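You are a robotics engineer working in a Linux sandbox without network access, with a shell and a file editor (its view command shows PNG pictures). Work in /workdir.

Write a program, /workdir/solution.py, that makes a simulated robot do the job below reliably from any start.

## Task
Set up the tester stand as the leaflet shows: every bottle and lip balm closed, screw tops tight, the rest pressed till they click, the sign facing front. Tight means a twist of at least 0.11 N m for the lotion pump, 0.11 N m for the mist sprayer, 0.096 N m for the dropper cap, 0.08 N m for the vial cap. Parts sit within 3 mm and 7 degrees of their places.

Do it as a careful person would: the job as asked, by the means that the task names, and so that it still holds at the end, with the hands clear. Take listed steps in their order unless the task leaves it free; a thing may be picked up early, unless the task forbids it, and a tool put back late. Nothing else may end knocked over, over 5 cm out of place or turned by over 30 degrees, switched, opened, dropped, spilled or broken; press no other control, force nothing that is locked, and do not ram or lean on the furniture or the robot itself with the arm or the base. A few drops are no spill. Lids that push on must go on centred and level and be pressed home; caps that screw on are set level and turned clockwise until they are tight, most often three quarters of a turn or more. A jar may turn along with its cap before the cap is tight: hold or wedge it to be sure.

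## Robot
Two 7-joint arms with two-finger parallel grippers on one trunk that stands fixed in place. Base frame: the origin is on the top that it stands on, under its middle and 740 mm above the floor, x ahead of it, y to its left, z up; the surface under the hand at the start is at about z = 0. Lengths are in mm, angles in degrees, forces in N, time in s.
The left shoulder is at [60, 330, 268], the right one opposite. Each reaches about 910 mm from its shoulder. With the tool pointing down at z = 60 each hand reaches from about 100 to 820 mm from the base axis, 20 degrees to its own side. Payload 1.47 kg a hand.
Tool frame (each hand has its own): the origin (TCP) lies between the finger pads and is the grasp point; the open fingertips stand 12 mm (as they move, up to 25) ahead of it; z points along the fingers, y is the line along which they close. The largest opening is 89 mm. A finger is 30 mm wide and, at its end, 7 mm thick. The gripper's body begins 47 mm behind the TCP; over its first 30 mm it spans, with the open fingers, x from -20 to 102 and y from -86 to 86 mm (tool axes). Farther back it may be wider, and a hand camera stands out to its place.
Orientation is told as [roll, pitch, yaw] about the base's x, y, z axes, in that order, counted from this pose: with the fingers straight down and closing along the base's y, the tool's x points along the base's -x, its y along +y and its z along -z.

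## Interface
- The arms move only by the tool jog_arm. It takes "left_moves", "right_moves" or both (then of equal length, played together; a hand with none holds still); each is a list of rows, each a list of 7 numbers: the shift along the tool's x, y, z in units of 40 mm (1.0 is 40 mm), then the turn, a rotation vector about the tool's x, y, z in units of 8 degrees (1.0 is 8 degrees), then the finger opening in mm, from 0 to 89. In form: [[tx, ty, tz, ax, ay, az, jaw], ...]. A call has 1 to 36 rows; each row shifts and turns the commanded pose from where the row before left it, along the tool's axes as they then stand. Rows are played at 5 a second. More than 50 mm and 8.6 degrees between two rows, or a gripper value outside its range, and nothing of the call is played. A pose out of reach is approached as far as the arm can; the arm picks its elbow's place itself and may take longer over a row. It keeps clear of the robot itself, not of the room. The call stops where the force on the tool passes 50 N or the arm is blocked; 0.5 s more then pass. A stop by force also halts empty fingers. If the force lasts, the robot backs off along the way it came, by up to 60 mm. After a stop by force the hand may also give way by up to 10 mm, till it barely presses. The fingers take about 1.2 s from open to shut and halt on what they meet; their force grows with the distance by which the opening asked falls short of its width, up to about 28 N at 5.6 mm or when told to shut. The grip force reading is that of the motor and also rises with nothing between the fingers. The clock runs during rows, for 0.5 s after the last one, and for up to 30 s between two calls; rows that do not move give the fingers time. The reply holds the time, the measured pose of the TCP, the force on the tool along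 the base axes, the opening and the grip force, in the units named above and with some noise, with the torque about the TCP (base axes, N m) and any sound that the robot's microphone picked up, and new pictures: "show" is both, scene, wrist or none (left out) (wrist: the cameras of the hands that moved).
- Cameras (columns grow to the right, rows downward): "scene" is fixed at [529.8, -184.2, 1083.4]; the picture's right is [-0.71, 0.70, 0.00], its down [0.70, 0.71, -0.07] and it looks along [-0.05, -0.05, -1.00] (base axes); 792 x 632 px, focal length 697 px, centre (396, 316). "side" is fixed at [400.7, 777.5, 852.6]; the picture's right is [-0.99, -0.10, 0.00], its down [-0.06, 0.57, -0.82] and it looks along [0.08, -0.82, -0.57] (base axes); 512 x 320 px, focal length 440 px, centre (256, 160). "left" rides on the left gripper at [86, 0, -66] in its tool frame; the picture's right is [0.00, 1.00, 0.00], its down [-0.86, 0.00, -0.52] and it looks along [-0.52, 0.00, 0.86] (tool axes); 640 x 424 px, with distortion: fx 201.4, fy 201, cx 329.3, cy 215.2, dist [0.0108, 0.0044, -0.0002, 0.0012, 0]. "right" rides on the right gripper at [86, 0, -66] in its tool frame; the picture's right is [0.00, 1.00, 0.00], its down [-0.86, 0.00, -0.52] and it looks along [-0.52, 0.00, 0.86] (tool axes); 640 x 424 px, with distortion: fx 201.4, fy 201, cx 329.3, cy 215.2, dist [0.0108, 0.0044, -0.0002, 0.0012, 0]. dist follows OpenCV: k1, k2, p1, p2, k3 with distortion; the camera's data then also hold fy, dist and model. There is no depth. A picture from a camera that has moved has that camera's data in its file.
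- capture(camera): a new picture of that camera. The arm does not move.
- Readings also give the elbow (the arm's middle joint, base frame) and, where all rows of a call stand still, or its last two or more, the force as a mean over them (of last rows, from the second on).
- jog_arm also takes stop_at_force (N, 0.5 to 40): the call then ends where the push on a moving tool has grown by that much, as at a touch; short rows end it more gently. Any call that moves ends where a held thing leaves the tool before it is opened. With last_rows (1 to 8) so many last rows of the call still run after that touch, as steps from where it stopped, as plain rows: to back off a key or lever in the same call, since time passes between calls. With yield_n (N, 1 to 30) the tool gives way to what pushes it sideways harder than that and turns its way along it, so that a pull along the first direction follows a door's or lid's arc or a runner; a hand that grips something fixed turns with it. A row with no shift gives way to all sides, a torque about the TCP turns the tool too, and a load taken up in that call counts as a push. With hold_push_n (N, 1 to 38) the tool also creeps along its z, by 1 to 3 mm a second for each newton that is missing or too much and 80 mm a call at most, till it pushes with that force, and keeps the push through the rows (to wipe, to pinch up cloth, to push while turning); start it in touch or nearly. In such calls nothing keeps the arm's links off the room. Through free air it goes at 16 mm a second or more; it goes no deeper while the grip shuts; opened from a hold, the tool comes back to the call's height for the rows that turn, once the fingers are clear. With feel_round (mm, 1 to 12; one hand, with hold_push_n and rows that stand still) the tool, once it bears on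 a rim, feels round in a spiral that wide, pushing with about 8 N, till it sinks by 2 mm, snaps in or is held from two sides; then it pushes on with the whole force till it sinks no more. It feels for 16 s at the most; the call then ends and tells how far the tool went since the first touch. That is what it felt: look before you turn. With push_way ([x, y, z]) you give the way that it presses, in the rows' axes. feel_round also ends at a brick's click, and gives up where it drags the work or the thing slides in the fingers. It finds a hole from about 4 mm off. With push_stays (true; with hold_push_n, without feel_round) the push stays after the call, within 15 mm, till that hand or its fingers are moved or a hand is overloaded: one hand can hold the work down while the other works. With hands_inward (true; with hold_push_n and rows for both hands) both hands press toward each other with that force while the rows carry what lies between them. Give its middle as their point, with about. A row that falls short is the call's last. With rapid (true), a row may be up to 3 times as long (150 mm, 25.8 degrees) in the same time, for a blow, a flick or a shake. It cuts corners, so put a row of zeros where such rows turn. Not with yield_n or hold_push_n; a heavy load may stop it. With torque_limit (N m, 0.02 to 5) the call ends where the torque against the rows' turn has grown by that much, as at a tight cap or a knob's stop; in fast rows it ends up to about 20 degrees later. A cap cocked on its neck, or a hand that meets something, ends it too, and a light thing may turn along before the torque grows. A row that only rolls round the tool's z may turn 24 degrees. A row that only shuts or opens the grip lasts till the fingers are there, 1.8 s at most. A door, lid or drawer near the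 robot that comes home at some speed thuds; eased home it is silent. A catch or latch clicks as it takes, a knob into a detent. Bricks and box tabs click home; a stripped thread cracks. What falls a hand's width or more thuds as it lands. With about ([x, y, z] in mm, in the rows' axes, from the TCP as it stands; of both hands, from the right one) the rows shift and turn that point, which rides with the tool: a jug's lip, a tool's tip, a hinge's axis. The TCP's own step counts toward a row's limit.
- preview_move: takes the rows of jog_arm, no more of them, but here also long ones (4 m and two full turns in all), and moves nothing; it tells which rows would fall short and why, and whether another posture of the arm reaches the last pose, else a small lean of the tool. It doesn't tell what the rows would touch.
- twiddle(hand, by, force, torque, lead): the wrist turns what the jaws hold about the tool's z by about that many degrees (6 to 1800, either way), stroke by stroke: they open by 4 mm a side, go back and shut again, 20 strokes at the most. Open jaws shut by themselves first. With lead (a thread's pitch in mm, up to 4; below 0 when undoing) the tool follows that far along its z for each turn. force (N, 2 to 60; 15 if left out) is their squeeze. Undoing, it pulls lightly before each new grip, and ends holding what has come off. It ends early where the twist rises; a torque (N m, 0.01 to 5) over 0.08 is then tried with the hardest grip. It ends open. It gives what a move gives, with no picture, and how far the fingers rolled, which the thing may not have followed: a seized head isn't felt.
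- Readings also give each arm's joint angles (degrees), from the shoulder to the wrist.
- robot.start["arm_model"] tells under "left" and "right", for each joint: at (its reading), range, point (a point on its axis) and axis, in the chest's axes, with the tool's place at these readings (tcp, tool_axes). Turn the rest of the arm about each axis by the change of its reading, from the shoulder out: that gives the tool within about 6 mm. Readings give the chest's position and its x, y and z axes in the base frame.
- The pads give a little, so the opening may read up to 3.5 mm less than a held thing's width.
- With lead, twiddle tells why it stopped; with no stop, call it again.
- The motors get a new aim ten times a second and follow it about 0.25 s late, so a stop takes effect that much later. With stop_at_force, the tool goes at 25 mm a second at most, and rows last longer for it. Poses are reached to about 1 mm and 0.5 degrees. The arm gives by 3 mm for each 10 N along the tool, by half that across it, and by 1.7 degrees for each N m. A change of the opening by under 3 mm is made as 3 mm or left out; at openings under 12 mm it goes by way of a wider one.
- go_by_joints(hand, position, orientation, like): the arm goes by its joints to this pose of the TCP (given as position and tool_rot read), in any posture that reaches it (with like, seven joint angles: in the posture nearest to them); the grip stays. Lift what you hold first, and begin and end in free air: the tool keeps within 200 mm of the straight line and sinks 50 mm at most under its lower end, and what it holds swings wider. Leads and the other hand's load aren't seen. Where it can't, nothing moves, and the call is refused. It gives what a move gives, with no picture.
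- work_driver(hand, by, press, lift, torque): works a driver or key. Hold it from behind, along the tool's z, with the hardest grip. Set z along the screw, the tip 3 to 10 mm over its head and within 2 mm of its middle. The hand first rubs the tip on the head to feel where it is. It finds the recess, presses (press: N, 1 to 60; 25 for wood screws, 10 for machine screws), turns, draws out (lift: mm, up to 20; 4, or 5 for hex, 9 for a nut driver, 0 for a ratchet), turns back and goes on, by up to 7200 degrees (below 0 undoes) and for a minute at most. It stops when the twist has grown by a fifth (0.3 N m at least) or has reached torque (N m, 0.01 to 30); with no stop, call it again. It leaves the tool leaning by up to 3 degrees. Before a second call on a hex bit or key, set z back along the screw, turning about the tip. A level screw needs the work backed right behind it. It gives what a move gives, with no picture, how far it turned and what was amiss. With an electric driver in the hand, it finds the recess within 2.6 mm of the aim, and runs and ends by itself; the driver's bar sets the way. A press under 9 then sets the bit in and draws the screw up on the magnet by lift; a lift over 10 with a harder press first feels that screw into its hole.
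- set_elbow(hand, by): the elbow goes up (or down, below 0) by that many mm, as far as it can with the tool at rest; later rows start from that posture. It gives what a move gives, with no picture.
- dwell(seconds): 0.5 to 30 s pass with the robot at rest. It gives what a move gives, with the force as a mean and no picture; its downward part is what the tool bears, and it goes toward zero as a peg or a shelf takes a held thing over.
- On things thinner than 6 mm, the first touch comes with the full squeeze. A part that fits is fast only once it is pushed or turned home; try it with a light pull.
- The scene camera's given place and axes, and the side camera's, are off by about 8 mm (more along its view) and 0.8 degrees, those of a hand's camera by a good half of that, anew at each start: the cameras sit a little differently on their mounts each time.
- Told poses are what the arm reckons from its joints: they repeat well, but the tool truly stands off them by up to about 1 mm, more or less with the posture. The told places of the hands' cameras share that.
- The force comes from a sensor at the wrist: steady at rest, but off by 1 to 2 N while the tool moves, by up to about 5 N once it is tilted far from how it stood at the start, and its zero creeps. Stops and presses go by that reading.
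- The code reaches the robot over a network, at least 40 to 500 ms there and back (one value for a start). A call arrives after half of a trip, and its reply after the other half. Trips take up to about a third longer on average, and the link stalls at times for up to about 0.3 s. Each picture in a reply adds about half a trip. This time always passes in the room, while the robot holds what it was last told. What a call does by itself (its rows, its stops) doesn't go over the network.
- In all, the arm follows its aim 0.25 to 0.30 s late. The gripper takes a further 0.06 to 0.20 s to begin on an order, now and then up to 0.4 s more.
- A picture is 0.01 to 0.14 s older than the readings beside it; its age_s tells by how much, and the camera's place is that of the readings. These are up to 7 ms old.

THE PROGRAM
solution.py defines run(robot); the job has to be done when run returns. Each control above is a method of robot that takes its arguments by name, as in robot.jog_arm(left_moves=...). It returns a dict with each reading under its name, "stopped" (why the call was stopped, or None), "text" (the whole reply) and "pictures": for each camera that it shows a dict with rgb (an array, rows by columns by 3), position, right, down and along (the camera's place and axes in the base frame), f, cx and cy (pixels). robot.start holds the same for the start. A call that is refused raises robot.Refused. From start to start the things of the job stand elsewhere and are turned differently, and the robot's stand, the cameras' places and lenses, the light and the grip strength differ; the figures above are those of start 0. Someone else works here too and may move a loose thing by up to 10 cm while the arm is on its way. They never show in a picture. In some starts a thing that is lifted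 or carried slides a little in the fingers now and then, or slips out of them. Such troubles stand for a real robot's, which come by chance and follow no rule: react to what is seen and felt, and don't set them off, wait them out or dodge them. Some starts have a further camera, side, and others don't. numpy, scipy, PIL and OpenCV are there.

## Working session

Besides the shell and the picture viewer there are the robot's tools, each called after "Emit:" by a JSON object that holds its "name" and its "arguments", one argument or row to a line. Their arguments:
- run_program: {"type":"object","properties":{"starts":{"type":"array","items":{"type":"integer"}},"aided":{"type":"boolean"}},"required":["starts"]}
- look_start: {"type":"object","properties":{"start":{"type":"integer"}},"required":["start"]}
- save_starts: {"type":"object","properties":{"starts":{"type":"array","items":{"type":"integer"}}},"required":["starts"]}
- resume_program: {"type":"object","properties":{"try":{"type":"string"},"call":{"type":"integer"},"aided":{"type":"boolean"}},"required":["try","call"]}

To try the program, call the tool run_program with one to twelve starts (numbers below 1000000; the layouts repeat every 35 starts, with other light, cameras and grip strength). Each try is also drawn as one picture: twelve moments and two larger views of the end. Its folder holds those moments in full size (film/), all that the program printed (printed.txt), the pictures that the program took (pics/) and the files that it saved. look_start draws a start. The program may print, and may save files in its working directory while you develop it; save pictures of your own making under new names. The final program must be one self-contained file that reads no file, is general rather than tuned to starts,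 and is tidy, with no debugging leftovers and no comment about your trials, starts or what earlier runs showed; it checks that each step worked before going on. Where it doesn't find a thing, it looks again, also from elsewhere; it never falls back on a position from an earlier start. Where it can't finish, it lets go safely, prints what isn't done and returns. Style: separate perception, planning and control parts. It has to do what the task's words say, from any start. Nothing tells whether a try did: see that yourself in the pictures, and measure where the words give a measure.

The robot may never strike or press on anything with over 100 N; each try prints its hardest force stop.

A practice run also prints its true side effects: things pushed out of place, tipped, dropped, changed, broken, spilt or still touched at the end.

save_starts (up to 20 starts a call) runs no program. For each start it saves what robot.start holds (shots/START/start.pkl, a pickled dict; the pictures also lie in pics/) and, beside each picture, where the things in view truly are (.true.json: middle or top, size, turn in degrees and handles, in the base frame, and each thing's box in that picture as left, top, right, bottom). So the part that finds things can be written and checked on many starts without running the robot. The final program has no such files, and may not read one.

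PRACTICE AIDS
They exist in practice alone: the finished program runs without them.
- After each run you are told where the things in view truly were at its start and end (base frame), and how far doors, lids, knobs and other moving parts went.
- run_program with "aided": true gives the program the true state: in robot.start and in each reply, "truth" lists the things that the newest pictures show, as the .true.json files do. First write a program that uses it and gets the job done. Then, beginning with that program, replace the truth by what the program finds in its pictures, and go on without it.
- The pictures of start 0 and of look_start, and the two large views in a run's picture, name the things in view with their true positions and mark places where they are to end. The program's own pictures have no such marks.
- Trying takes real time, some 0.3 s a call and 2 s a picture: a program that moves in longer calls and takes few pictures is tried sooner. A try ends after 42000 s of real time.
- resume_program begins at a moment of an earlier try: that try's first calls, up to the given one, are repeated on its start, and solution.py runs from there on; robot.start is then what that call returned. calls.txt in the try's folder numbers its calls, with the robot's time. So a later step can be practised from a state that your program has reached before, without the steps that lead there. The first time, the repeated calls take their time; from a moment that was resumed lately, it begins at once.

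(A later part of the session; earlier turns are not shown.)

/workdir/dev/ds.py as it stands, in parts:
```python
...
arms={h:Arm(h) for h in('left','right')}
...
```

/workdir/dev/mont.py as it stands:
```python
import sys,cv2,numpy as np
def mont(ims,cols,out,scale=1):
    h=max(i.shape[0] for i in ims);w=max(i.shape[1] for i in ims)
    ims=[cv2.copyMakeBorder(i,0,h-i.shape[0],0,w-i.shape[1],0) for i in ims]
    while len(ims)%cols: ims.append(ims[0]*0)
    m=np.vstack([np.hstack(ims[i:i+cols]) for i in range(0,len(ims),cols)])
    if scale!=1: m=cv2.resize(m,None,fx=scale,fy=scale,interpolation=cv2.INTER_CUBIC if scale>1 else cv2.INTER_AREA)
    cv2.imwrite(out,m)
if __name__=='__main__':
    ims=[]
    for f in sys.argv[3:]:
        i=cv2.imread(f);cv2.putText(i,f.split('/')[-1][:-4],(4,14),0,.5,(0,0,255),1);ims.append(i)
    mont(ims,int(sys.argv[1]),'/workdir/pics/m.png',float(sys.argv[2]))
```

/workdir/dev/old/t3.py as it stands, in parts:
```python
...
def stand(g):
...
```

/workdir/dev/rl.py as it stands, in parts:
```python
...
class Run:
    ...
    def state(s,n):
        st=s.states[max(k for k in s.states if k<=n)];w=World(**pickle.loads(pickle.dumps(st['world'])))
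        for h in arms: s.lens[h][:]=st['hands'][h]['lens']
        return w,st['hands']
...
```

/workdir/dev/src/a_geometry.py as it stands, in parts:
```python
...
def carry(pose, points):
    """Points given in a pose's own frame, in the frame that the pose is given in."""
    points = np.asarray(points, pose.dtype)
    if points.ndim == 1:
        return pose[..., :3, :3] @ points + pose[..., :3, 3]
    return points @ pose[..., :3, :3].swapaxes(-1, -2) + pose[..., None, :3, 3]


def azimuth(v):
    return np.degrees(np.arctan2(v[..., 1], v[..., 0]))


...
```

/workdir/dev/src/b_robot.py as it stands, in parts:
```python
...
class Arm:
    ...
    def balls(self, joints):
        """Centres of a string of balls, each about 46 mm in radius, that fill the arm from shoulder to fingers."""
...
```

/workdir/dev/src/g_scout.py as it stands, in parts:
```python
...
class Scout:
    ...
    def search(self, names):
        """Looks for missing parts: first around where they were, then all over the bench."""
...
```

Emit:
{"name": "run_program", "arguments": {
  "starts": [0,1,2,3,4,5,8,13]
}}

```text
start 0: the program ran to its end; ended at 1392 s after 866 calls; force stops 0; side effects: none; picture: runs/031_start0/film.png
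truly, at the start (base frame, mm): lotion bottle middle [591.0, -527.0, 53.0], turned 135.0 degrees; mist bottle middle [640.0, -576.0, 48.0], turned 135.0 degrees; serum bottle middle [683.0, -618.0, 40.0], turned 135.0 degrees; scent vial middle [615.0, -215.0, 40.0], turned 170.0 degrees; lip balm tube middle [682.0, -350.0, 38.0], turned 8.0 degrees; lip balm tube middle [753.0, -531.0, 38.0], turned -63.0 degrees; lip balm tube middle [737.0, -584.0, 38.0], turned -96.0 degrees; lip balm tube middle [627.0, -259.0, 38.0], turned -117.0 degrees; header sign middle [432.0, -417.0, 63.0], turned 135.0 degrees; lotion pump middle [358.0, -106.0, 22.0], turned -116.0 degrees; wide clear cover middle [436.0, -153.0, 22.0], turned 108.0 degrees; mist sprayer middle [274.0, -218.0, 60.0], turned 135.0 degrees; slim clear cover middle [156.0, -156.0, 11.0], turned -116.0 degrees; dropper cap middle [350.0, -261.0, 20.0], turned -123.0 degrees; roller insert middle [279.0, -16.0, 8.0], turned -61.0 degrees; vial cap middle [339.0, -51.0, 19.0], turned 75.0 degrees
truly, at the end (base frame, mm): lotion bottle middle [570.0, -409.0, 79.0], turned 145.0 degrees; mist bottle middle [522.0, -361.0, 74.0], turned 143.0 degrees; serum bottle middle [477.0, -315.0, 66.0], turned 164.0 degrees; scent vial middle [435.0, -275.0, 66.0], turned 109.0 degrees; lip balm tube middle [611.0, -365.0, 46.0], turned 8.0 degrees; lip balm tube middle [569.0, -323.0, 46.0], turned -164.0 degrees; lip balm tube middle [526.0, -281.0, 46.0], turned -177.0 degrees; lip balm tube middle [484.0, -238.0, 46.0], turned 122.0 degrees; header sign middle [473.0, -374.0, 89.0], turned 135.0 degrees; lotion pump middle [352.0, -102.0, 22.0], turned 153.0 degrees; wide clear cover middle [436.0, -153.0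, 22.0], turned 108.0 degrees; mist sprayer middle [522.0, -361.0, 92.0], turned -169.0 degrees; slim clear cover middle [522.0, -361.0, 131.0], turned 78.0 degrees; dropper cap middle [350.0, -260.0, 19.0], turned 147.0 degrees; roller insert middle [435.0, -275.0, 101.0], turned 70.0 degrees; vial cap middle [435.0, -275.0, 101.0], turned 100.0 degrees
 pump to its place.
Trouble: no way is found to bring the lotion pump to its place.
Trouble: no way is found to bring the lotion pump to its place.
Trouble: no way is found to bring the dropper cap to its place.
Trouble: no way is found to bring the dropper cap to its place.
Trouble: no way is found to bring the dropper cap to its place.
Trouble: no way is found to bring the dropper cap to its place.
Trouble: no way is found to bring the dropper cap to its place.
Trouble: the slim cover is held upside down.
Trouble: the purple tube has shifted too far in the fingers.
Trouble: the purple cap found nothing to rest on.
Not done: lotion pump, dropper cap, wide cover.
CPU 193 WALL 2606 calls 866

start 1: the program ran to its end; ended at 2239 s after 1458 calls; force stops 0; side effects: none; picture: runs/031_start1/film.png
truly, at the start (base frame, mm): lotion bottle middle [572.0, -481.0, 53.0], turned 48.0 degrees; mist bottle middle [605.0, -541.0, 48.0], turned 135.0 degrees; serum bottle middle [647.0, -583.0, 40.0], turned 135.0 degrees; scent vial middle [668.0, -475.0, 40.0], turned 114.0 degrees; lip balm tube middle [549.0, -530.0, 38.0], turned -104.0 degrees; lip balm tube middle [714.0, -407.0, 38.0], turned -67.0 degrees; lip balm tube middle [703.0, -564.0, 38.0], turned 72.0 degrees; lip balm tube middle [553.0, -609.0, 8.0], turned -46.0 degrees; header sign middle [396.0, -382.0, 63.0], turned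 135.0 degrees; lotion pump middle [385.0, -3.0, 22.0], turned -147.0 degrees; wide clear cover middle [417.0, -101.0, 22.0], turned 180.0 degrees; mist sprayer middle [239.0, -182.0, 60.0], turned 135.0 degrees; slim clear cover middle [295.0, 59.0, 11.0], turned 150.0 degrees; dropper cap middle [112.0, -154.0, 12.0], turned -102.0 degrees; roller insert middle [165.0, -122.0, 15.0], turned -119.0 degrees; vial cap middle [166.0, -6.0, 11.0], turned 112.0 degrees
truly, at the end (base frame, mm): lotion bottle middle [536.0, -372.0, 79.0], turned 45.0 degrees; mist bottle middle [486.0, -325.0, 74.0], turned 149.0 degrees; serum bottle middle [441.0, -279.0, 66.0], turned 34.0 degrees; scent vial middle [400.0, -238.0, 66.0], turned 112.0 degrees; lip balm tube middle [576.0, -329.0, 46.0], turned -94.0 degrees; lip balm tube middle [534.0, -287.0, 46.0], turned -96.0 degrees; lip balm tube middle [491.0, -245.0, 46.0], turned 52.0 degrees; lip balm tube middle [449.0, -201.0, 46.0], turned 58.0 degrees; header sign middle [440.0, -337.0, 89.0], turned 135.0 degrees; lotion pump middle [536.0, -372.0, 97.0], turned 87.0 degrees; wide clear cover middle [536.0, -372.0, 141.0], turned 146.0 degrees; mist sprayer middle [486.0, -325.0, 92.0], turned 146.0 degrees; slim clear cover middle [486.0, -325.0, 131.0], turned 86.0 degrees; dropper cap middle [441.0, -279.0, 85.0], turned -144.0 degrees; roller insert middle [400.0, -238.0, 101.0], turned 133.0 degrees; vial cap middle [400.0, -238.0, 101.0], turned 55.0 degrees
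Trouble: the wide cover does not go into its place.
Trouble: the wide cover does not go into its place.
Trouble: the wide cover does not go into its place.
Trouble: the slim cover is held upside down.
Trouble: the right arm finds no free way.
Trouble: the right arm finds no free way.
A view is left out: the right arm finds no free way.
A view is left out: the right arm finds no free way.
The stand is set up.
CPU 156 WALL 4138 calls 1458

start 2: the program ran to its end; ended at 2615 s after 1539 calls; force stops 0; side effects: none; picture: runs/031_start2/film.png
truly, at the start (base frame, mm): lotion bottle middle [591.0, -527.0, 53.0], turned 135.0 degrees; mist bottle middle [640.0, -576.0, 48.0], turned 135.0 degrees; serum bottle middle [752.0, -669.0, 14.0], turned -131.0 degrees; scent vial middle [725.0, -341.0, 40.0], turned -158.0 degrees; lip balm tube middle [790.0, -427.0, 38.0], turned -138.0 degrees; lip balm tube middle [678.0, -540.0, 38.0], turned 177.0 degrees; lip balm tube middle [651.0, -631.0, 38.0], turned 179.0 degrees; lip balm tube middle [676.0, -663.0, 38.0], turned -127.0 degrees; header sign middle [432.0, -417.0, 63.0], turned 135.0 degrees; lotion pump middle [299.0, -148.0, 22.0], turned 25.0 degrees; wide clear cover middle [458.0, -99.0, 22.0], turned 171.0 degrees; mist sprayer middle [274.0, -218.0, 60.0], turned 135.0 degrees; slim clear cover middle [373.0, -186.0, 19.0], turned -134.0 degrees; dropper cap middle [352.0, -44.0, 20.0], turned -82.0 degrees; roller insert middle [166.0, -149.0, 8.0], turned -14.0 degrees; vial cap middle [336.0, 49.0, 11.0], turned 147.0 degrees
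truly, at the end (base frame, mm): lotion bottle middle [571.0, -408.0, 79.0], turned 67.0 degrees; mist bottle middle [522.0, -361.0, 74.0], turned 164.0 degrees; serum bottle middle [476.0, -316.0, 66.0], turned 26.0 degrees; scent vial middle [436.0, -274.0, 66.0], turned 176.0 degrees; lip balm tube middle [612.0, -365.0, 46.0], turned 111.0 degrees; lip balm tube middle [569.0, -322.0, 46.0], turned -143.0 degrees; lip balm tube middle [527.0, -281.0, 46.0], turned 129.0 degrees; lip balm tube middle [484.0, -238.0, 46.0], turned -80.0 degrees; header sign middle [474.0, -374.0, 89.0], turned 135.0 degrees; lotion pump middle [571.0, -408.0, 97.0], turned -10.0 degrees; wide clear cover middle [571.0, -408.0, 141.0], turned 132.0 degrees; mist sprayer middle [522.0, -361.0, 92.0], turned -173.0 degrees; slim clear cover middle [373.0, -188.0, 19.0], turned -92.0 degrees; dropper cap middle [476.0, -316.0, 85.0], turned -131.0 degrees; roller insert middle [436.0, -274.0, 101.0], turned 85.0 degrees; vial cap middle [436.0, -274.0, 101.0], turned 32.0 degrees
bring the slim cover to its place.
Trouble: no way is found to bring the slim cover to its place.
Trouble: the slim cover is not to be found.
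Trouble: no way is found to bring the slim cover to its place.
Trouble: the vial cap has shifted too far in the fingers.
Trouble: the vial cap does not go into its place.
Trouble: the vial cap has shifted too far in the fingers.
Trouble: the yellow cap found nothing to rest on.
Trouble: the yellow cap does not go into its place.
Trouble: the yellow cap has shifted too far in the fingers.
Trouble: the yellow cap does not go into its place.
Trouble: the yellow cap does not go into its place.
Not done: slim cover, yellow cap.
CPU 233 WALL 4863 calls 1539

start 3: the program ran to its end; ended at 1361 s after 870 calls; force stops 0; side effects: none; picture: runs/031_start3/film.png
truly, at the start (base frame, mm): lotion bottle middle [591.0, -513.0, 53.0], turned 64.0 degrees; mist bottle middle [640.0, -576.0, 48.0], turned 135.0 degrees; serum bottle middle [683.0, -618.0, 40.0], turned 135.0 degrees; scent vial middle [680.0, -287.0, 40.0], turned -40.0 degrees; lip balm tube middle [785.0, -490.0, 38.0], turned 141.0 degrees; lip balm tube middle [509.0, -505.0, 38.0], turned 83.0 degrees; lip balm tube middle [784.0, -541.0, 38.0], turned -19.0 degrees; lip balm tube middle [798.0, -400.0, 38.0], turned 156.0 degrees; header sign middle [432.0, -417.0, 63.0], turned 135.0 degrees; lotion pump middle [151.0, -186.0, 14.0], turned -84.0 degrees; wide clear cover middle [312.0, -244.0, 22.0], turned 58.0 degrees; mist sprayer middle [274.0, -218.0, 60.0], turned 135.0 degrees; slim clear cover middle [337.0, -19.0, 19.0], turned 95.0 degrees; dropper cap middle [456.0, -68.0, 20.0], turned -17.0 degrees; roller insert middle [236.0, -191.0, 16.0], turned 40.0 degrees; vial cap middle [250.0, -304.0, 11.0], turned 3.0 degrees
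truly, at the end (base frame, mm): lotion bottle middle [571.0, -408.0, 79.0], turned 61.0 degrees; mist bottle middle [523.0, -360.0, 74.0], turned 113.0 degrees; serum bottle middle [478.0, -314.0, 66.0], turned 142.0 degrees; scent vial middle [437.0, -273.0, 66.0], turned -51.0 degrees; lip balm tube middle [612.0, -363.0, 46.0], turned 2.0 degrees; lip balm tube middle [570.0, -321.0, 46.0], turned -3.0 degrees; lip balm tube middle [527.0, -278.0, 46.0], turned -158.0 degrees; lip balm tube middle [485.0, -236.0, 46.0], turned -164.0 degrees; header sign middle [472.0, -375.0, 89.0], turned 135.0 degrees; lotion pump middle [571.0, -408.0, 97.0], turned 104.0 degrees; wide clear cover middle [571.0, -408.0, 141.0], turned 173.0 degrees; mist sprayer middle [523.0, -360.0, 92.0], turned -175.0 degrees; slim clear cover middle [523.0, -360.0, 131.0], turned 82.0 degrees; dropper cap middle [478.0, -314.0, 85.0], turned 150.0 degrees; roller insert middle [241.0, -192.0, 16.0], turned -48.0 degrees; vial cap middle [250.0, -304.0, 11.0], turned 3.0 degrees
Trouble: no way is found to bring the roller insert to its place.
Trouble: no way is found to bring the roller insert to its place.
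Trouble: no way is found to bring the roller insert to its place.
Trouble: no way is found to bring the roller insert to its place.
Trouble: no way is found to bring the roller insert to its place.
Trouble: the slim cover is held upside down.
Not done: roller insert, vial cap.
CPU 168 WALL 2751 calls 870

start 4: the program ran to its end; ended at 873 s after 444 calls; force stops 0; side effects: pressed on bench notices with the arm or base; picture: runs/031_start4/film.png
truly, at the start (base frame, mm): lotion bottle middle [568.0, -521.0, 53.0], turned 78.0 degrees; mist bottle middle [640.0, -576.0, 48.0], turned 135.0 degrees; serum bottle middle [704.0, -648.0, 40.0], turned -51.0 degrees; scent vial middle [682.0, -477.0, 40.0], turned -150.0 degrees; lip balm tube middle [600.0, -207.0, 38.0], turned 133.0 degrees; lip balm tube middle [756.0, -588.0, 38.0], turned -126.0 degrees; lip balm tube middle [652.0, -532.0, 38.0], turned -114.0 degrees; lip balm tube middle [696.0, -593.0, 38.0], turned -53.0 degrees; header sign middle [431.0, -417.0, 63.0], turned 135.0 degrees; lotion pump middle [212.0, -254.0, 22.0], turned -128.0 degrees; wide clear cover middle [344.0, 1.0, 22.0], turned 116.0 degrees; mist sprayer middle [274.0, -218.0, 60.0], turned 135.0 degrees; slim clear cover middle [416.0, -26.0, 19.0], turned -85.0 degrees; dropper cap middle [470.0, -127.0, 20.0], turned -56.0 degrees; roller insert middle [345.0, -155.0, 16.0], turned 56.0 degrees; vial cap middle [194.0, -182.0, 19.0], turned 13.0 degrees
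truly, at the end (base frame, mm): lotion bottle middle [570.0, -408.0, 79.0], turned 65.0 degrees; mist bottle middle [521.0, -360.0, 74.0], turned 157.0 degrees; serum bottle middle [477.0, -315.0, 66.0], turned -59.0 degrees; scent vial middle [435.0, -274.0, 66.0], turned -130.0 degrees; lip balm tube middle [601.0, -207.0, 38.0], turned 133.0 degrees; lip balm tube middle [756.0, -588.0, 38.0], turned -126.0 degrees; lip balm tube middle [652.0, -532.0, 38.0], turned -114.0 degrees; lip balm tube middle [696.0, -592.0, 38.0], turned -53.0 degrees; header sign middle [432.0, -417.0, 63.0], turned 135.0 degrees; lotion pump middle [570.0, -408.0, 97.0], turned 81.0 degrees; wide clear cover middle [345.0, 1.0, 22.0], turned 116.0 degrees; mist sprayer middle [521.0, -360.0, 92.0], turned -155.0 degrees; slim clear cover middle [415.0, -27.0, 19.0], turned -168.0 degrees; dropper cap middle [477.0, -315.0, 85.0], turned -27.0 degrees; roller insert middle [361.0, -186.0, 16.0], turned 177.0 degrees; vial cap middle [195.0, -184.0, 19.0], turned -73.0 degrees
Trouble: the right arm was stopped on its way (stopped (right hand): the arm was blocked (forearm on something outside); the commanded pose is now the measured one).
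Trouble: the roller insert has shifted too far in the fingers.
Putting down: the right arm was stopped on its way (stopped (right hand): the arm was blocked (forearm on something outside); the commanded pose is now the measured one).
Giving up: the roller insert has shifted too far in the fingers.
Not done: roller insert, wide cover, slim cover, vial cap, pink tube, yellow tube, green tube, purple tube, pink cap, yellow cap, green cap, purple cap, sign.
CPU 76 WALL 1762 calls 444

start 5: the program ran to its end; ended at 1863 s after 1121 calls; force stops 0; side effects: none; picture: runs/031_start5/film.png
truly, at the start (base frame, mm): lotion bottle middle [590.0, -527.0, 53.0], turned 135.0 degrees; mist bottle middle [640.0, -576.0, 48.0], turned 135.0 degrees; serum bottle middle [693.0, -611.0, 40.0], turned 14.0 degrees; scent vial middle [834.0, -572.0, 10.0], turned -131.0 degrees; lip balm tube middle [798.0, -442.0, 38.0], turned 29.0 degrees; lip balm tube middle [620.0, -653.0, 30.0], turned 87.0 degrees; lip balm tube middle [766.0, -612.0, 30.0], turned 140.0 degrees; lip balm tube middle [716.0, -359.0, 38.0], turned -141.0 degrees; header sign middle [431.0, -417.0, 63.0], turned 135.0 degrees; lotion pump middle [307.0, -41.0, 13.0], turned 80.0 degrees; wide clear cover middle [195.0, -84.0, 14.0], turned -169.0 degrees; mist sprayer middle [274.0, -218.0, 60.0], turned 135.0 degrees; slim clear cover middle [377.0, -32.0, 19.0], turned -31.0 degrees; dropper cap middle [297.0, -296.0, 20.0], turned 16.0 degrees; roller insert middle [212.0, -139.0, 15.0], turned -61.0 degrees; vial cap middle [270.0, -172.0, 19.0], turned -121.0 degrees
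truly, at the end (base frame, mm): lotion bottle middle [570.0, -409.0, 79.0], turned 119.0 degrees; mist bottle middle [522.0, -362.0, 74.0], turned 113.0 degrees; serum bottle middle [477.0, -317.0, 66.0], turned 46.0 degrees; scent vial middle [436.0, -275.0, 66.0], turned 87.0 degrees; lip balm tube middle [611.0, -366.0, 46.0], turned -59.0 degrees; lip balm tube middle [569.0, -323.0, 46.0], turned 98.0 degrees; lip balm tube middle [527.0, -280.0, 46.0], turned 42.0 degrees; lip balm tube middle [484.0, -238.0, 46.0], turned -151.0 degrees; header sign middle [475.0, -375.0, 89.0], turned 135.0 degrees; lotion pump middle [570.0, -409.0, 97.0], turned 103.0 degrees; wide clear cover middle [570.0, -409.0, 141.0], turned 78.0 degrees; mist sprayer middle [522.0, -362.0, 92.0], turned 101.0 degrees; slim clear cover middle [522.0, -362.0, 131.0], turned 89.0 degrees; dropper cap middle [297.0, -296.0, 20.0], turned 16.0 degrees; roller insert middle [436.0, -275.0, 101.0], turned 106.0 degrees; vial cap middle [436.0, -275.0, 101.0], turned -23.0 degrees
 to bring the dropper cap to its place.
Trouble: no way is found to bring the dropper cap to its place.
Trouble: no way is found to bring the dropper cap to its place.
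Trouble: no way is found to bring the dropper cap to its place.
Trouble: the wide cover does not go into its place.
Trouble: the slim cover is held upside down.
Trouble: the right arm was stopped on its way (stopped (right hand): the held thing left the tool; the commanded pose is now the measured one).
Putting down: the pink tube slipped out of the fingers.
Trouble: the right hand did not get where it was sent (it fell short).
Trouble: the pink cap is not seen in its place.
Not done: dropper cap.
CPU 204 WALL 3486 calls 1121

start 8: the program ran to its end; ended at 1662 s after 1062 calls; force stops 0; side effects: none; picture: runs/031_start8/film.png
truly, at the start (base frame, mm): lotion bottle middle [591.0, -527.0, 53.0], turned 135.0 degrees; mist bottle middle [640.0, -593.0, 48.0], turned 46.0 degrees; serum bottle middle [683.0, -618.0, 40.0], turned 135.0 degrees; scent vial middle [772.0, -476.0, 40.0], turned 158.0 degrees; lip balm tube middle [622.0, -442.0, 38.0], turned -37.0 degrees; lip balm tube middle [656.0, -276.0, 38.0], turned 83.0 degrees; lip balm tube middle [794.0, -400.0, 38.0], turned 4.0 degrees; lip balm tube middle [724.0, -371.0, 38.0], turned -23.0 degrees; header sign middle [432.0, -417.0, 63.0], turned 135.0 degrees; lotion pump middle [270.0, -320.0, 14.0], turned 10.0 degrees; wide clear cover middle [480.0, -135.0, 22.0], turned -132.0 degrees; mist sprayer middle [274.0, -218.0, 60.0], turned 135.0 degrees; slim clear cover middle [374.0, 2.0, 19.0], turned -12.0 degrees; dropper cap middle [186.0, -244.0, 12.0], turned 169.0 degrees; roller insert middle [145.0, -131.0, 8.0], turned 126.0 degrees; vial cap middle [433.0, -65.0, 19.0], turned 115.0 degrees
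truly, at the end (base frame, mm): lotion bottle middle [570.0, -410.0, 79.0], turned 121.0 degrees; mist bottle middle [522.0, -362.0, 74.0], turned 37.0 degrees; serum bottle middle [477.0, -315.0, 66.0], turned -179.0 degrees; scent vial middle [436.0, -275.0, 66.0], turned 100.0 degrees; lip balm tube middle [612.0, -365.0, 46.0], turned 43.0 degrees; lip balm tube middle [569.0, -322.0, 46.0], turned 63.0 degrees; lip balm tube middle [527.0, -280.0, 46.0], turned 158.0 degrees; lip balm tube middle [485.0, -238.0, 46.0], turned -64.0 degrees; header sign middle [473.0, -375.0, 89.0], turned 135.0 degrees; lotion pump middle [570.0, -410.0, 97.0], turned 117.0 degrees; wide clear cover middle [570.0, -410.0, 141.0], turned 170.0 degrees; mist sprayer middle [522.0, -362.0, 92.0], turned -165.0 degrees; slim clear cover middle [522.0, -362.0, 131.0], turned 54.0 degrees; dropper cap middle [477.0, -315.0, 85.0], turned 85.0 degrees; roller insert middle [436.0, -275.0, 101.0], turned 124.0 degrees; vial cap middle [436.0, -275.0, 101.0], turned 91.0 degrees
Trouble: the right arm finds no free way.
Trouble: the slim cover is held upside down.
Trouble: the green tube has shifted too far in the fingers.
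Trouble: the green tube has shifted too far in the fingers.
The stand is set up.
CPU 131 WALL 3260 calls 1062

start 13: the program ran to its end; ended at 3140 s after 2059 calls; force stops 0; side effects: none; picture: runs/031_start13/film.png
truly, at the start (base frame, mm): lotion bottle middle [591.0, -527.0, 53.0], turned 135.0 degrees; mist bottle middle [640.0, -576.0, 48.0], turned 135.0 degrees; serum bottle middle [683.0, -618.0, 40.0], turned 135.0 degrees; scent vial middle [796.0, -553.0, 40.0], turned 118.0 degrees; lip balm tube middle [597.0, -602.0, 38.0], turned -155.0 degrees; lip balm tube middle [808.0, -483.0, 38.0], turned 4.0 degrees; lip balm tube middle [630.0, -289.0, 38.0], turned -120.0 degrees; lip balm tube middle [610.0, -224.0, 38.0], turned -43.0 degrees; header sign middle [432.0, -417.0, 63.0], turned 135.0 degrees; lotion pump middle [155.0, -179.0, 14.0], turned 52.0 degrees; wide clear cover middle [339.0, -172.0, 22.0], turned -22.0 degrees; mist sprayer middle [274.0, -218.0, 60.0], turned 135.0 degrees; slim clear cover middle [246.0, -42.0, 11.0], turned -150.0 degrees; dropper cap middle [350.0, -30.0, 20.0], turned 44.0 degrees; roller insert middle [348.0, -219.0, 16.0], turned 69.0 degrees; vial cap middle [385.0, -111.0, 19.0], turned 110.0 degrees
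truly, at the end (base frame, mm): lotion bottle middle [571.0, -410.0, 79.0], turned 135.0 degrees; mist bottle middle [522.0, -360.0, 74.0], turned 158.0 degrees; serum bottle middle [476.0, -315.0, 66.0], turned 142.0 degrees; scent vial middle [437.0, -274.0, 66.0], turned -2.0 degrees; lip balm tube middle [612.0, -366.0, 46.0], turned -135.0 degrees; lip balm tube middle [569.0, -323.0, 46.0], turned -86.0 degrees; lip balm tube middle [526.0, -280.0, 46.0], turned -100.0 degrees; lip balm tube middle [484.0, -237.0, 46.0], turned -63.0 degrees; header sign middle [475.0, -375.0, 89.0], turned 135.0 degrees; lotion pump middle [571.0, -410.0, 97.0], turned 57.0 degrees; wide clear cover middle [708.0, -298.0, 22.0], turned -46.0 degrees; mist sprayer middle [522.0, -360.0, 92.0], turned -153.0 degrees; slim clear cover middle [522.0, -360.0, 131.0], turned 81.0 degrees; dropper cap middle [476.0, -315.0, 85.0], turned 174.0 degrees; vial cap middle [437.0, -274.0, 101.0], turned 80.0 degrees; balm cap middle [612.0, -366.0, 71.0], turned 24.0 degrees

Trouble: the wide cover does not go into its place.
Trouble: the wide cover does not go into its place.
Trouble: the pink cap has shifted too far in the fingers.
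Trouble: the fingers closed to 24 mm where the pink cap should be.
Trouble: the green cap does not go into its place.
Trouble: the purple cap has shifted too far in the fingers.
A view is left out: the right arm finds no free way.
A view is left out: the right arm finds no free way.
Trouble: the right arm finds no free way.
Trouble: the purple cap does not go into its place.
Trouble: the purple cap is not to be found.
Trouble: the purple cap does not go into its place.
Not done: wide cover, purple cap.
CPU 200 WALL 5762 calls 2059
```

View /workdir/runs/031_start8/film.png

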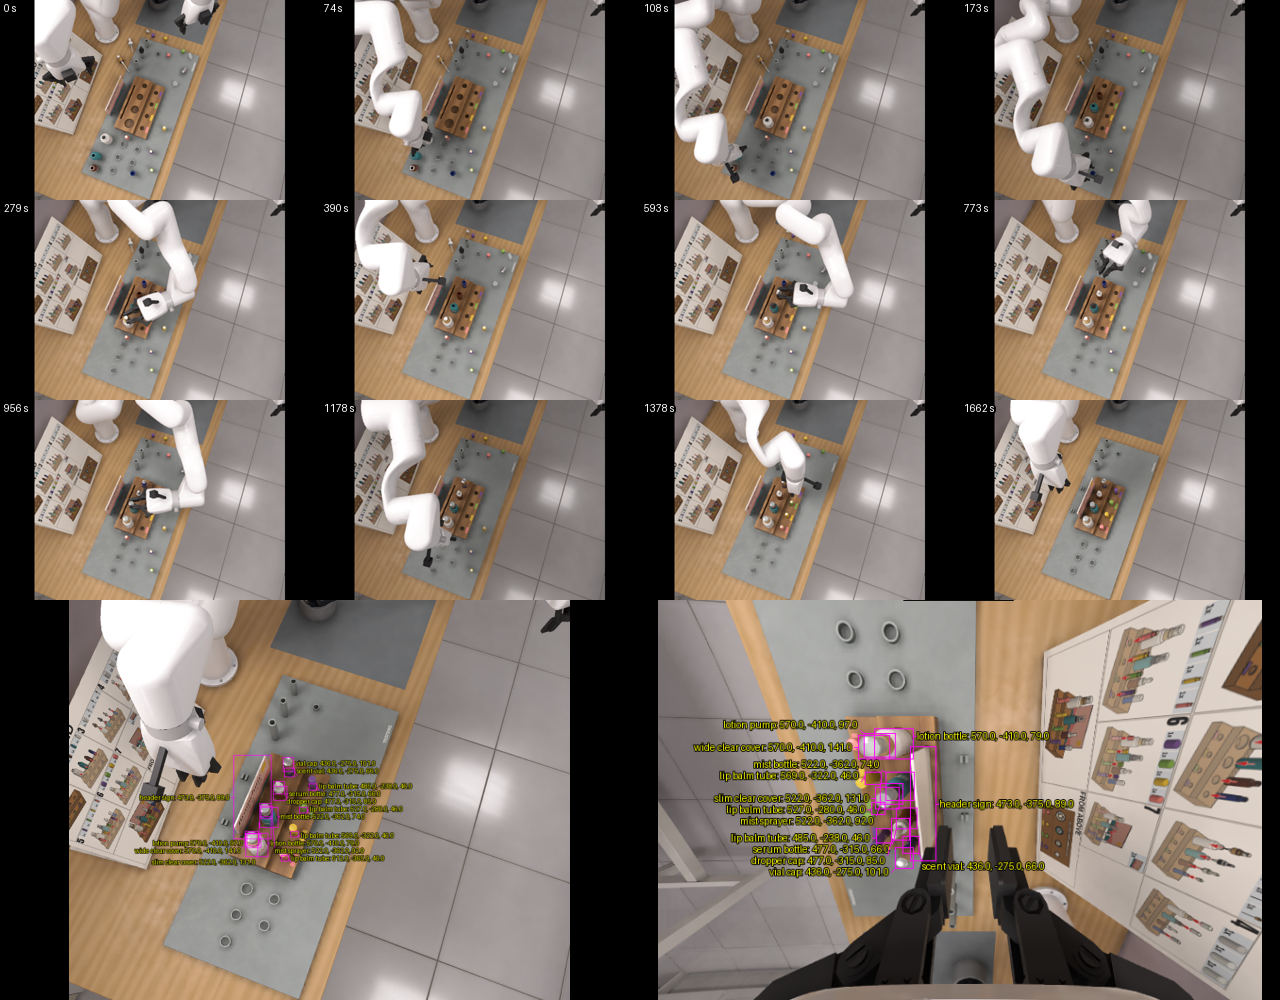

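```bash
cd /workdir/dev
cat > tr.sh <<'E'
#!/bin/bash
# tr.sh RUN PATTERN : debug lines of the steps that match
grep -v '^#' /workdir/runs/$1*/out.txt | awk -v p="$2" '/^STEP/{on=($0~p)} on' | cut -c1-${3:-150}
E
chmod +x tr.sh; grep -h "^PRESS\|^WAYUP" ../runs/031*/out.txt | sort | awk '{printf "%s | ", $0} END{print ""}' | sed 's/PRESS //g; s/first/f/g; s/last/l/g'; grep -h "^SCREW.*True" ../runs/031*/out.txt | sort | cut -c7- | tr '\n' '|'
```

```text
green cap f -0.1 l -0.9 top 80.1 1 | green cap f 0.1 l -1.1 top 80.2 1 | green cap f 0.2 l -0.9 top 80.0 1 | green cap f 0.5 l -0.5 top 80.4 1 | green cap f 0.5 l -0.6 top 80.3 1 | green cap f 0.9 l -0.4 top 80.5 1 | green cap f 2.0 l 1.0 top 81.7 1 | pink cap f 0.1 l -1.0 top 80.5 1 | pink cap f 0.3 l -0.7 top 80.3 1 | pink cap f 0.4 l -0.9 top 80.2 1 | pink cap f 0.5 l -0.3 top 80.5 1 | pink cap f 0.6 l -0.7 top 80.2 1 | pink cap f 0.7 l -0.7 top 80.2 1 | pink cap f 1.5 l 0.2 top 81.0 1 | purple cap f 0.4 l -0.6 top 80.4 1 | purple cap f 0.4 l -0.8 top 80.0 1 | purple cap f 0.4 l -0.8 top 80.4 1 | purple cap f 0.5 l -0.6 top 80.3 1 | purple cap f 0.5 l -0.7 top 80.0 1 | purple cap f 0.5 l -0.7 top 80.2 1 | roller insert f 0.1 l -0.9 top 111.0 1 | roller insert f 0.2 l -1.0 top 111.2 1 | roller insert f 0.5 l -0.6 top 111.2 1 | roller insert f 0.7 l -0.6 top 111.2 1 | roller insert f 0.8 l -0.4 top 111.2 1 | roller insert f 2.2 l 1.2 top 112.4 1 | slim cover f -0.2 l -1.2 top 144.6 1 | slim cover f -0.2 l -1.3 top 144.8 1 | slim cover f 0.2 l -0.9 top 144.7 1 | slim cover f 0.2 l -1.3 top 144.5 1 | slim cover f 0.3 l -0.8 top 144.8 1 | slim cover f 0.4 l -0.8 top 144.6 1 | wide cover f 0.9 l -0.4 top 154.2 1 | wide cover f 1.1 l -0.2 top 154.4 1 | wide cover f 1.2 l 0.0 top 154.5 1 | wide cover f 1.3 l 0.2 top 154.8 1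 | wide cover f 2.3 l 1.1 top 155.9 1 | yellow cap f -0.2 l -1.1 top 80.2 1 | yellow cap f -0.2 l -1.5 top 79.6 1 | yellow cap f 0.1 l -1.0 top 80.1 1 | yellow cap f 0.5 l -0.5 top 80.3 1 | yellow cap f 0.7 l -0.6 top 80.4 1 | yellow cap f 0.8 l -0.5 top 80.5 1 | WAYUP -0.057 | WAYUP -0.062 | WAYUP -0.084 | WAYUP -0.111 | WAYUP -0.468 | WAYUP 0.255 | WAYUP 0.282 | WAYUP 0.292 | WAYUP 0.294 | WAYUP 0.311 | WAYUP 0.312 | WAYUP 0.320 | WAYUP 0.349 | WAYUP 0.364 | WAYUP 0.367 | WAYUP 0.389 | WAYUP 0.395 | WAYUP 0.400 | WAYUP 0.403 | WAYUP 0.419 | WAYUP 0.429 | WAYUP 0.445 | WAYUP 0.446 | WAYUP 0.450 | WAYUP 0.550 | 
dropper cap 709 sunk 6.3 True|dropper cap 712 sunk 6.9 True|dropper cap 723 sunk 5.2 True|dropper cap 736 sunk 6.4 True|dropper cap 835 sunk 10.0 True|dropper cap 914 sunk 8.9 True|lotion pump 709 sunk 6.2 True|lotion pump 716 sunk 6.8 True|lotion pump 718 sunk 6.6 True|lotion pump 719 sunk 6.6 True|lotion pump 723 sunk 6.4 True|lotion pump 726 sunk 6.3 True|lotion pump 734 sunk 6.9 True|mist sprayer 708 sunk 7.0 True|mist sprayer 717 sunk 5.7 True|mist sprayer 718 sunk 6.0 True|mist sprayer 718 sunk 6.3 True|mist sprayer 719 sunk 6.5 True|mist sprayer 727 sunk 6.1 True|mist sprayer 731 sunk 6.3 True|mist sprayer 735 sunk 7.1 True|vial cap 733 sunk 5.9 True|vial cap 736 sunk 6.1 True|vial cap 736 sunk 6.8 True|vial cap 739 sunk 6.1 True|vial cap 742 sunk 5.6 True|vial cap 745 sunk 5.7 True|
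```

```bash
cd /workdir/dev; grep -c "crack" ../runs/031*/out.txt | tr '\n' ' '; grep -h "heard" ../runs/031*/out.txt | sed 's/.*heard://' | cut -d'|' -f1 | sort | uniq -c; grep -n -B3 -A1 "blocked" ../runs/031_start4/out.txt | cut -c1-200; python - <<'E'
from rl import *
R=Run('031_start4');w,H=R.state(440);print(w.stand[:3,3],azimuth(w.stand[:3,0]))
for l in R.log:
    if 'blocked' in l and ' q[' in l:
        q=np.array(eval(re.search(r' q(\[.*?\])',l).group(1)),float);print(q);print(carry(np.linalg.inv(w.stand),arms['right'].balls(q)).round())
print(carry(np.linalg.inv(w.stand),w.leaflet[:3,3]),azimuth(w.leaflet[:3,0]))
E
```

```text
../runs/031_start0/out.txt:0 ../runs/031_start1/out.txt:0 ../runs/031_start13/out.txt:0 ../runs/031_start2/out.txt:0 ../runs/031_start3/out.txt:0 ../runs/031_start4/out.txt:0 ../runs/031_start5/out.txt:0 ../runs/031_start8/out.txt:0      43  snap
515-#407 pic right
516-HOLD 0.70 n37 d0.77 [-0.   0.3  0. ] 0.6
517-#408 go_by_joints REFUSED it found no way there; nothing moved {'hand': 'right', 'position': [424.95466367128057, -256.20619848791796, 163.9616562432143], 'orientation': [31.052400661561578, 89.99
518:#409 808s R go_by_j dq95 q[-97,54,107,161,-78,47,-100]  p[387.3,-205.2,106.6] r[12,-16,-10] F[0.7,-0.5,-0.2] M[0.060,0.100,0.040] w14.8 g27 the right forearm leant on something, up to 19 N | stopp
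519:Trouble: the right arm was stopped on its way (stopped (right hand): the arm was blocked (forearm on something outside); the commanded pose is now the measured one).
520-#410 811s R go_by_j dq0 q[-75,47,101,150,-58,59,-20]  p[361.7,-176.9,85.5] r[0,-0,-90] F[0.4,-0.2,0.6] M[0.010,0.070,0.000] w14.8 g28 
--
553-#436 pic right
554-HOLD 0.84 n25 d2.95 [-5.4  0.2 10.9] 36.6
555-Trouble: the roller insert has shifted too far in the fingers.
556:#437 860s R go_by_j dq116 q[-100,53,118,166,-106,59,100]  p[428.7,-239.7,148.0] r[2,45,174] F[1.6,-1.1,-0.7] M[0.080,0.110,0.070] w14.8 g28 the right forearm leant on something, up to 214 N | stop
557:Putting down: the right arm was stopped on its way (stopped (right hand): the arm was blocked (forearm on something outside); the commanded pose is now the measured one).
558-Giving up: the roller insert has shifted too far in the fingers.
[ 516.4 -331.6   -0.9] 134.98760735369223
[ -97.   54.  107.  161.  -78.   47. -100.]
[[324. 322. 269.]
 [261. 272. 269.]
 [226. 317. 310.]
 [197. 362. 348.]
 [249. 417. 357.]
 [212. 465. 401.]
 [158. 464. 473.]
 [127. 478. 430.]
 [ 95. 493. 388.]
 [ 79. 432. 385.]
 [ 69. 372. 386.]
 [109. 354. 440.]
 [125. 304. 411.]
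 [139. 258. 385.]
 [109. 207. 378.]
 [122. 165. 354.]
 [138. 130. 331.]
 [195. 157. 316.]
 [209.  82. 342.]
 [202.  63. 285.]
 [195.  45. 228.]
 [247.  71. 160.]
 [188.  26. 172.]
 [182.  11. 125.]]
[-100.   53.  118.  166. -106.   59.  100.]
[[324. 322. 269.]
 [258. 276. 269.]
 [226. 322. 311.]
 [201. 367. 350.]
 [255. 420. 359.]
 [221. 469. 404.]
 [177. 470. 483.]
 [139. 480. 444.]
 [101. 489. 405.]
 [ 94. 427. 405.]
 [ 91. 366. 408.]
 [139. 354. 457.]
 [158. 306. 428.]
 [175. 261. 401.]
 [166. 204. 413.]
 [181. 163. 388.]
 [198. 130. 363.]
 [226. 167. 318.]
 [270. 101. 326.]
 [236.  76. 284.]
 [202.  51. 241.]
 [132.  -3. 257.]
 [168.  26. 198.]
 [140.   6. 162.]]
[ -6.5 273.    0.6] 139.4963157842257
```

```bash
cd /workdir/dev; sed -n '503,521p;548,556p' ../runs/031_start4/out.txt | cut -c1-520 | grep -v "pic right" | sed 's/F\[.*\] M\[[^]]*\]//'; grep -c REFUSED ../runs/031*/out.txt | tr '\n' ' '; grep -h -o "dq[0-9]*" ../runs/031*/out.txt | cut -c3- | sort -n | awk '{b=$1<3?"<3":$1<6?"<6":$1<10?"<10":$1<15?"<15":$1<25?"<25":">=25"; c[b]++} END{for(k in c) print k,c[k]}'
```

```text
#397 792s R go_by_j dq1 q[-56,31,83,143,-37,45,-130]  p[376.2,-133.4,58.1] r[3,6,7]  w32.8 g0 
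#398 793s R go_by_j dq2 q[-65,45,100,151,-40,52,-142]  p[286.4,-96.4,89.1] r[13,6,32]  w32.8 g0 
#399 795s R go_by_j dq0 q[-76,48,103,152,-58,59,-160]  p[341.6,-167.5,85.1] r[0,0,53]  w32.8 g0 
SIGHT roller insert 0.84 0.87 n55 d0.55 [-0.3  0.3  0. ]
#401 796s R jog1  p[342.0,-167.8,63.0] r[0,0,56]  w32.8 g0 
SIGHT roller insert 0.93 0.91 n56 d0.53 [-0.1 -0.2 -0. ]
#403 799s R jog5 {'stop_at_force': 4.0} p[342.1,-168.3,47.2] r[0,1,58]  w32.8 g0 
#404 800s R jog3 {'stop_at_force': 4.0} p[342.0,-168.0,35.2] r[0,1,58]  w32.8 g0 
#405 802s R jog1  p[342.0,-167.9,35.3] r[0,1,58]  w14.8 g28 
#406 803s R jog2  p[341.8,-168.1,85.6] r[0,1,58]  w14.8 g28 
HOLD 0.70 n37 d0.77 [-0.   0.3  0. ] 0.6
#408 go_by_joints REFUSED it found no way there; nothing moved {'hand': 'right', 'position': [424.95466367128057, -256.20619848791796, 163.9616562432143], 'orientation': [31.052400661561578, 89.99999999620857, 151.05240066359858], 'like': [-95.56675496300937, -24.06729615829442, 146.31283555348958, 138.64702538194985, -63.79748457815029, 86.91303501566021, 155.63174742162897]}
#409 808s R go_by_j dq95 q[-97,54,107,161,-78,47,-100]  p[387.3,-205.2,106.6] r[12,-16,-10]  w14.8 g27 the right forearm leant on something, up to 19 N | stopped (right hand): the arm was blocked (forearm on something outside)
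Trouble: the right arm was stopped on its way (stopped (right hand): the arm was blocked (forearm on something outside); the commanded pose is now the measured one).
#410 811s R go_by_j dq0 q[-75,47,101,150,-58,59,-20]  p[361.7,-176.9,85.5] r[0,-0,-90]  w14.8 g28 
HOLD 0.68 n38 d0.77 [-0.1  0.4 -0.4] 0.2
#433 go_by_joints REFUSED it found no way there; nothing moved {'hand': 'right', 'position': [424.95466367128057, -256.20619848791796, 163.9616562432143], 'orientation': [31.052400661561578, 89.99999999620857, 151.05240066359858], 'like': [-95.56675496300937, -24.06729615829442, 146.31283555348958, 138.64702538194985, -63.79748457815029, 86.91303501566021, 155.63174742162897]}
#434 852s R go_by_j dq5 q[-80,14,119,144,-62,75,69]  p[422.4,-260.1,156.6] r[46,14,-166]  w14.8 g28 
#435 855s R go_by_j dq7 q[-88,-26,139,139,-62,84,154]  p[425.4,-256.6,163.9] r[15,90,135]  w14.8 g28 
HOLD 0.84 n25 d2.95 [-5.4  0.2 10.9] 36.6
Trouble: the roller insert has shifted too far in the fingers.
#437 860s R go_by_j dq116 q[-100,53,118,166,-106,59,100]  p[428.7,-239.7,148.0] r[2,45,174]  w14.8 g28 the right forearm leant on something, up to 214 N | stopped (right hand): the arm was blocked (forearm on something outside)
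../runs/031_start0/out.txt:2 ../runs/031_start1/out.txt:4 ../runs/031_start13/out.txt:3 ../runs/031_start2/out.txt:2 ../runs/031_start3/out.txt:3 ../runs/031_start4/out.txt:4 ../runs/031_start5/out.txt:3 ../runs/031_start8/out.txt:4 <25 7
>=25 5
<10 64
<3 1154
<6 353
<15 12
```

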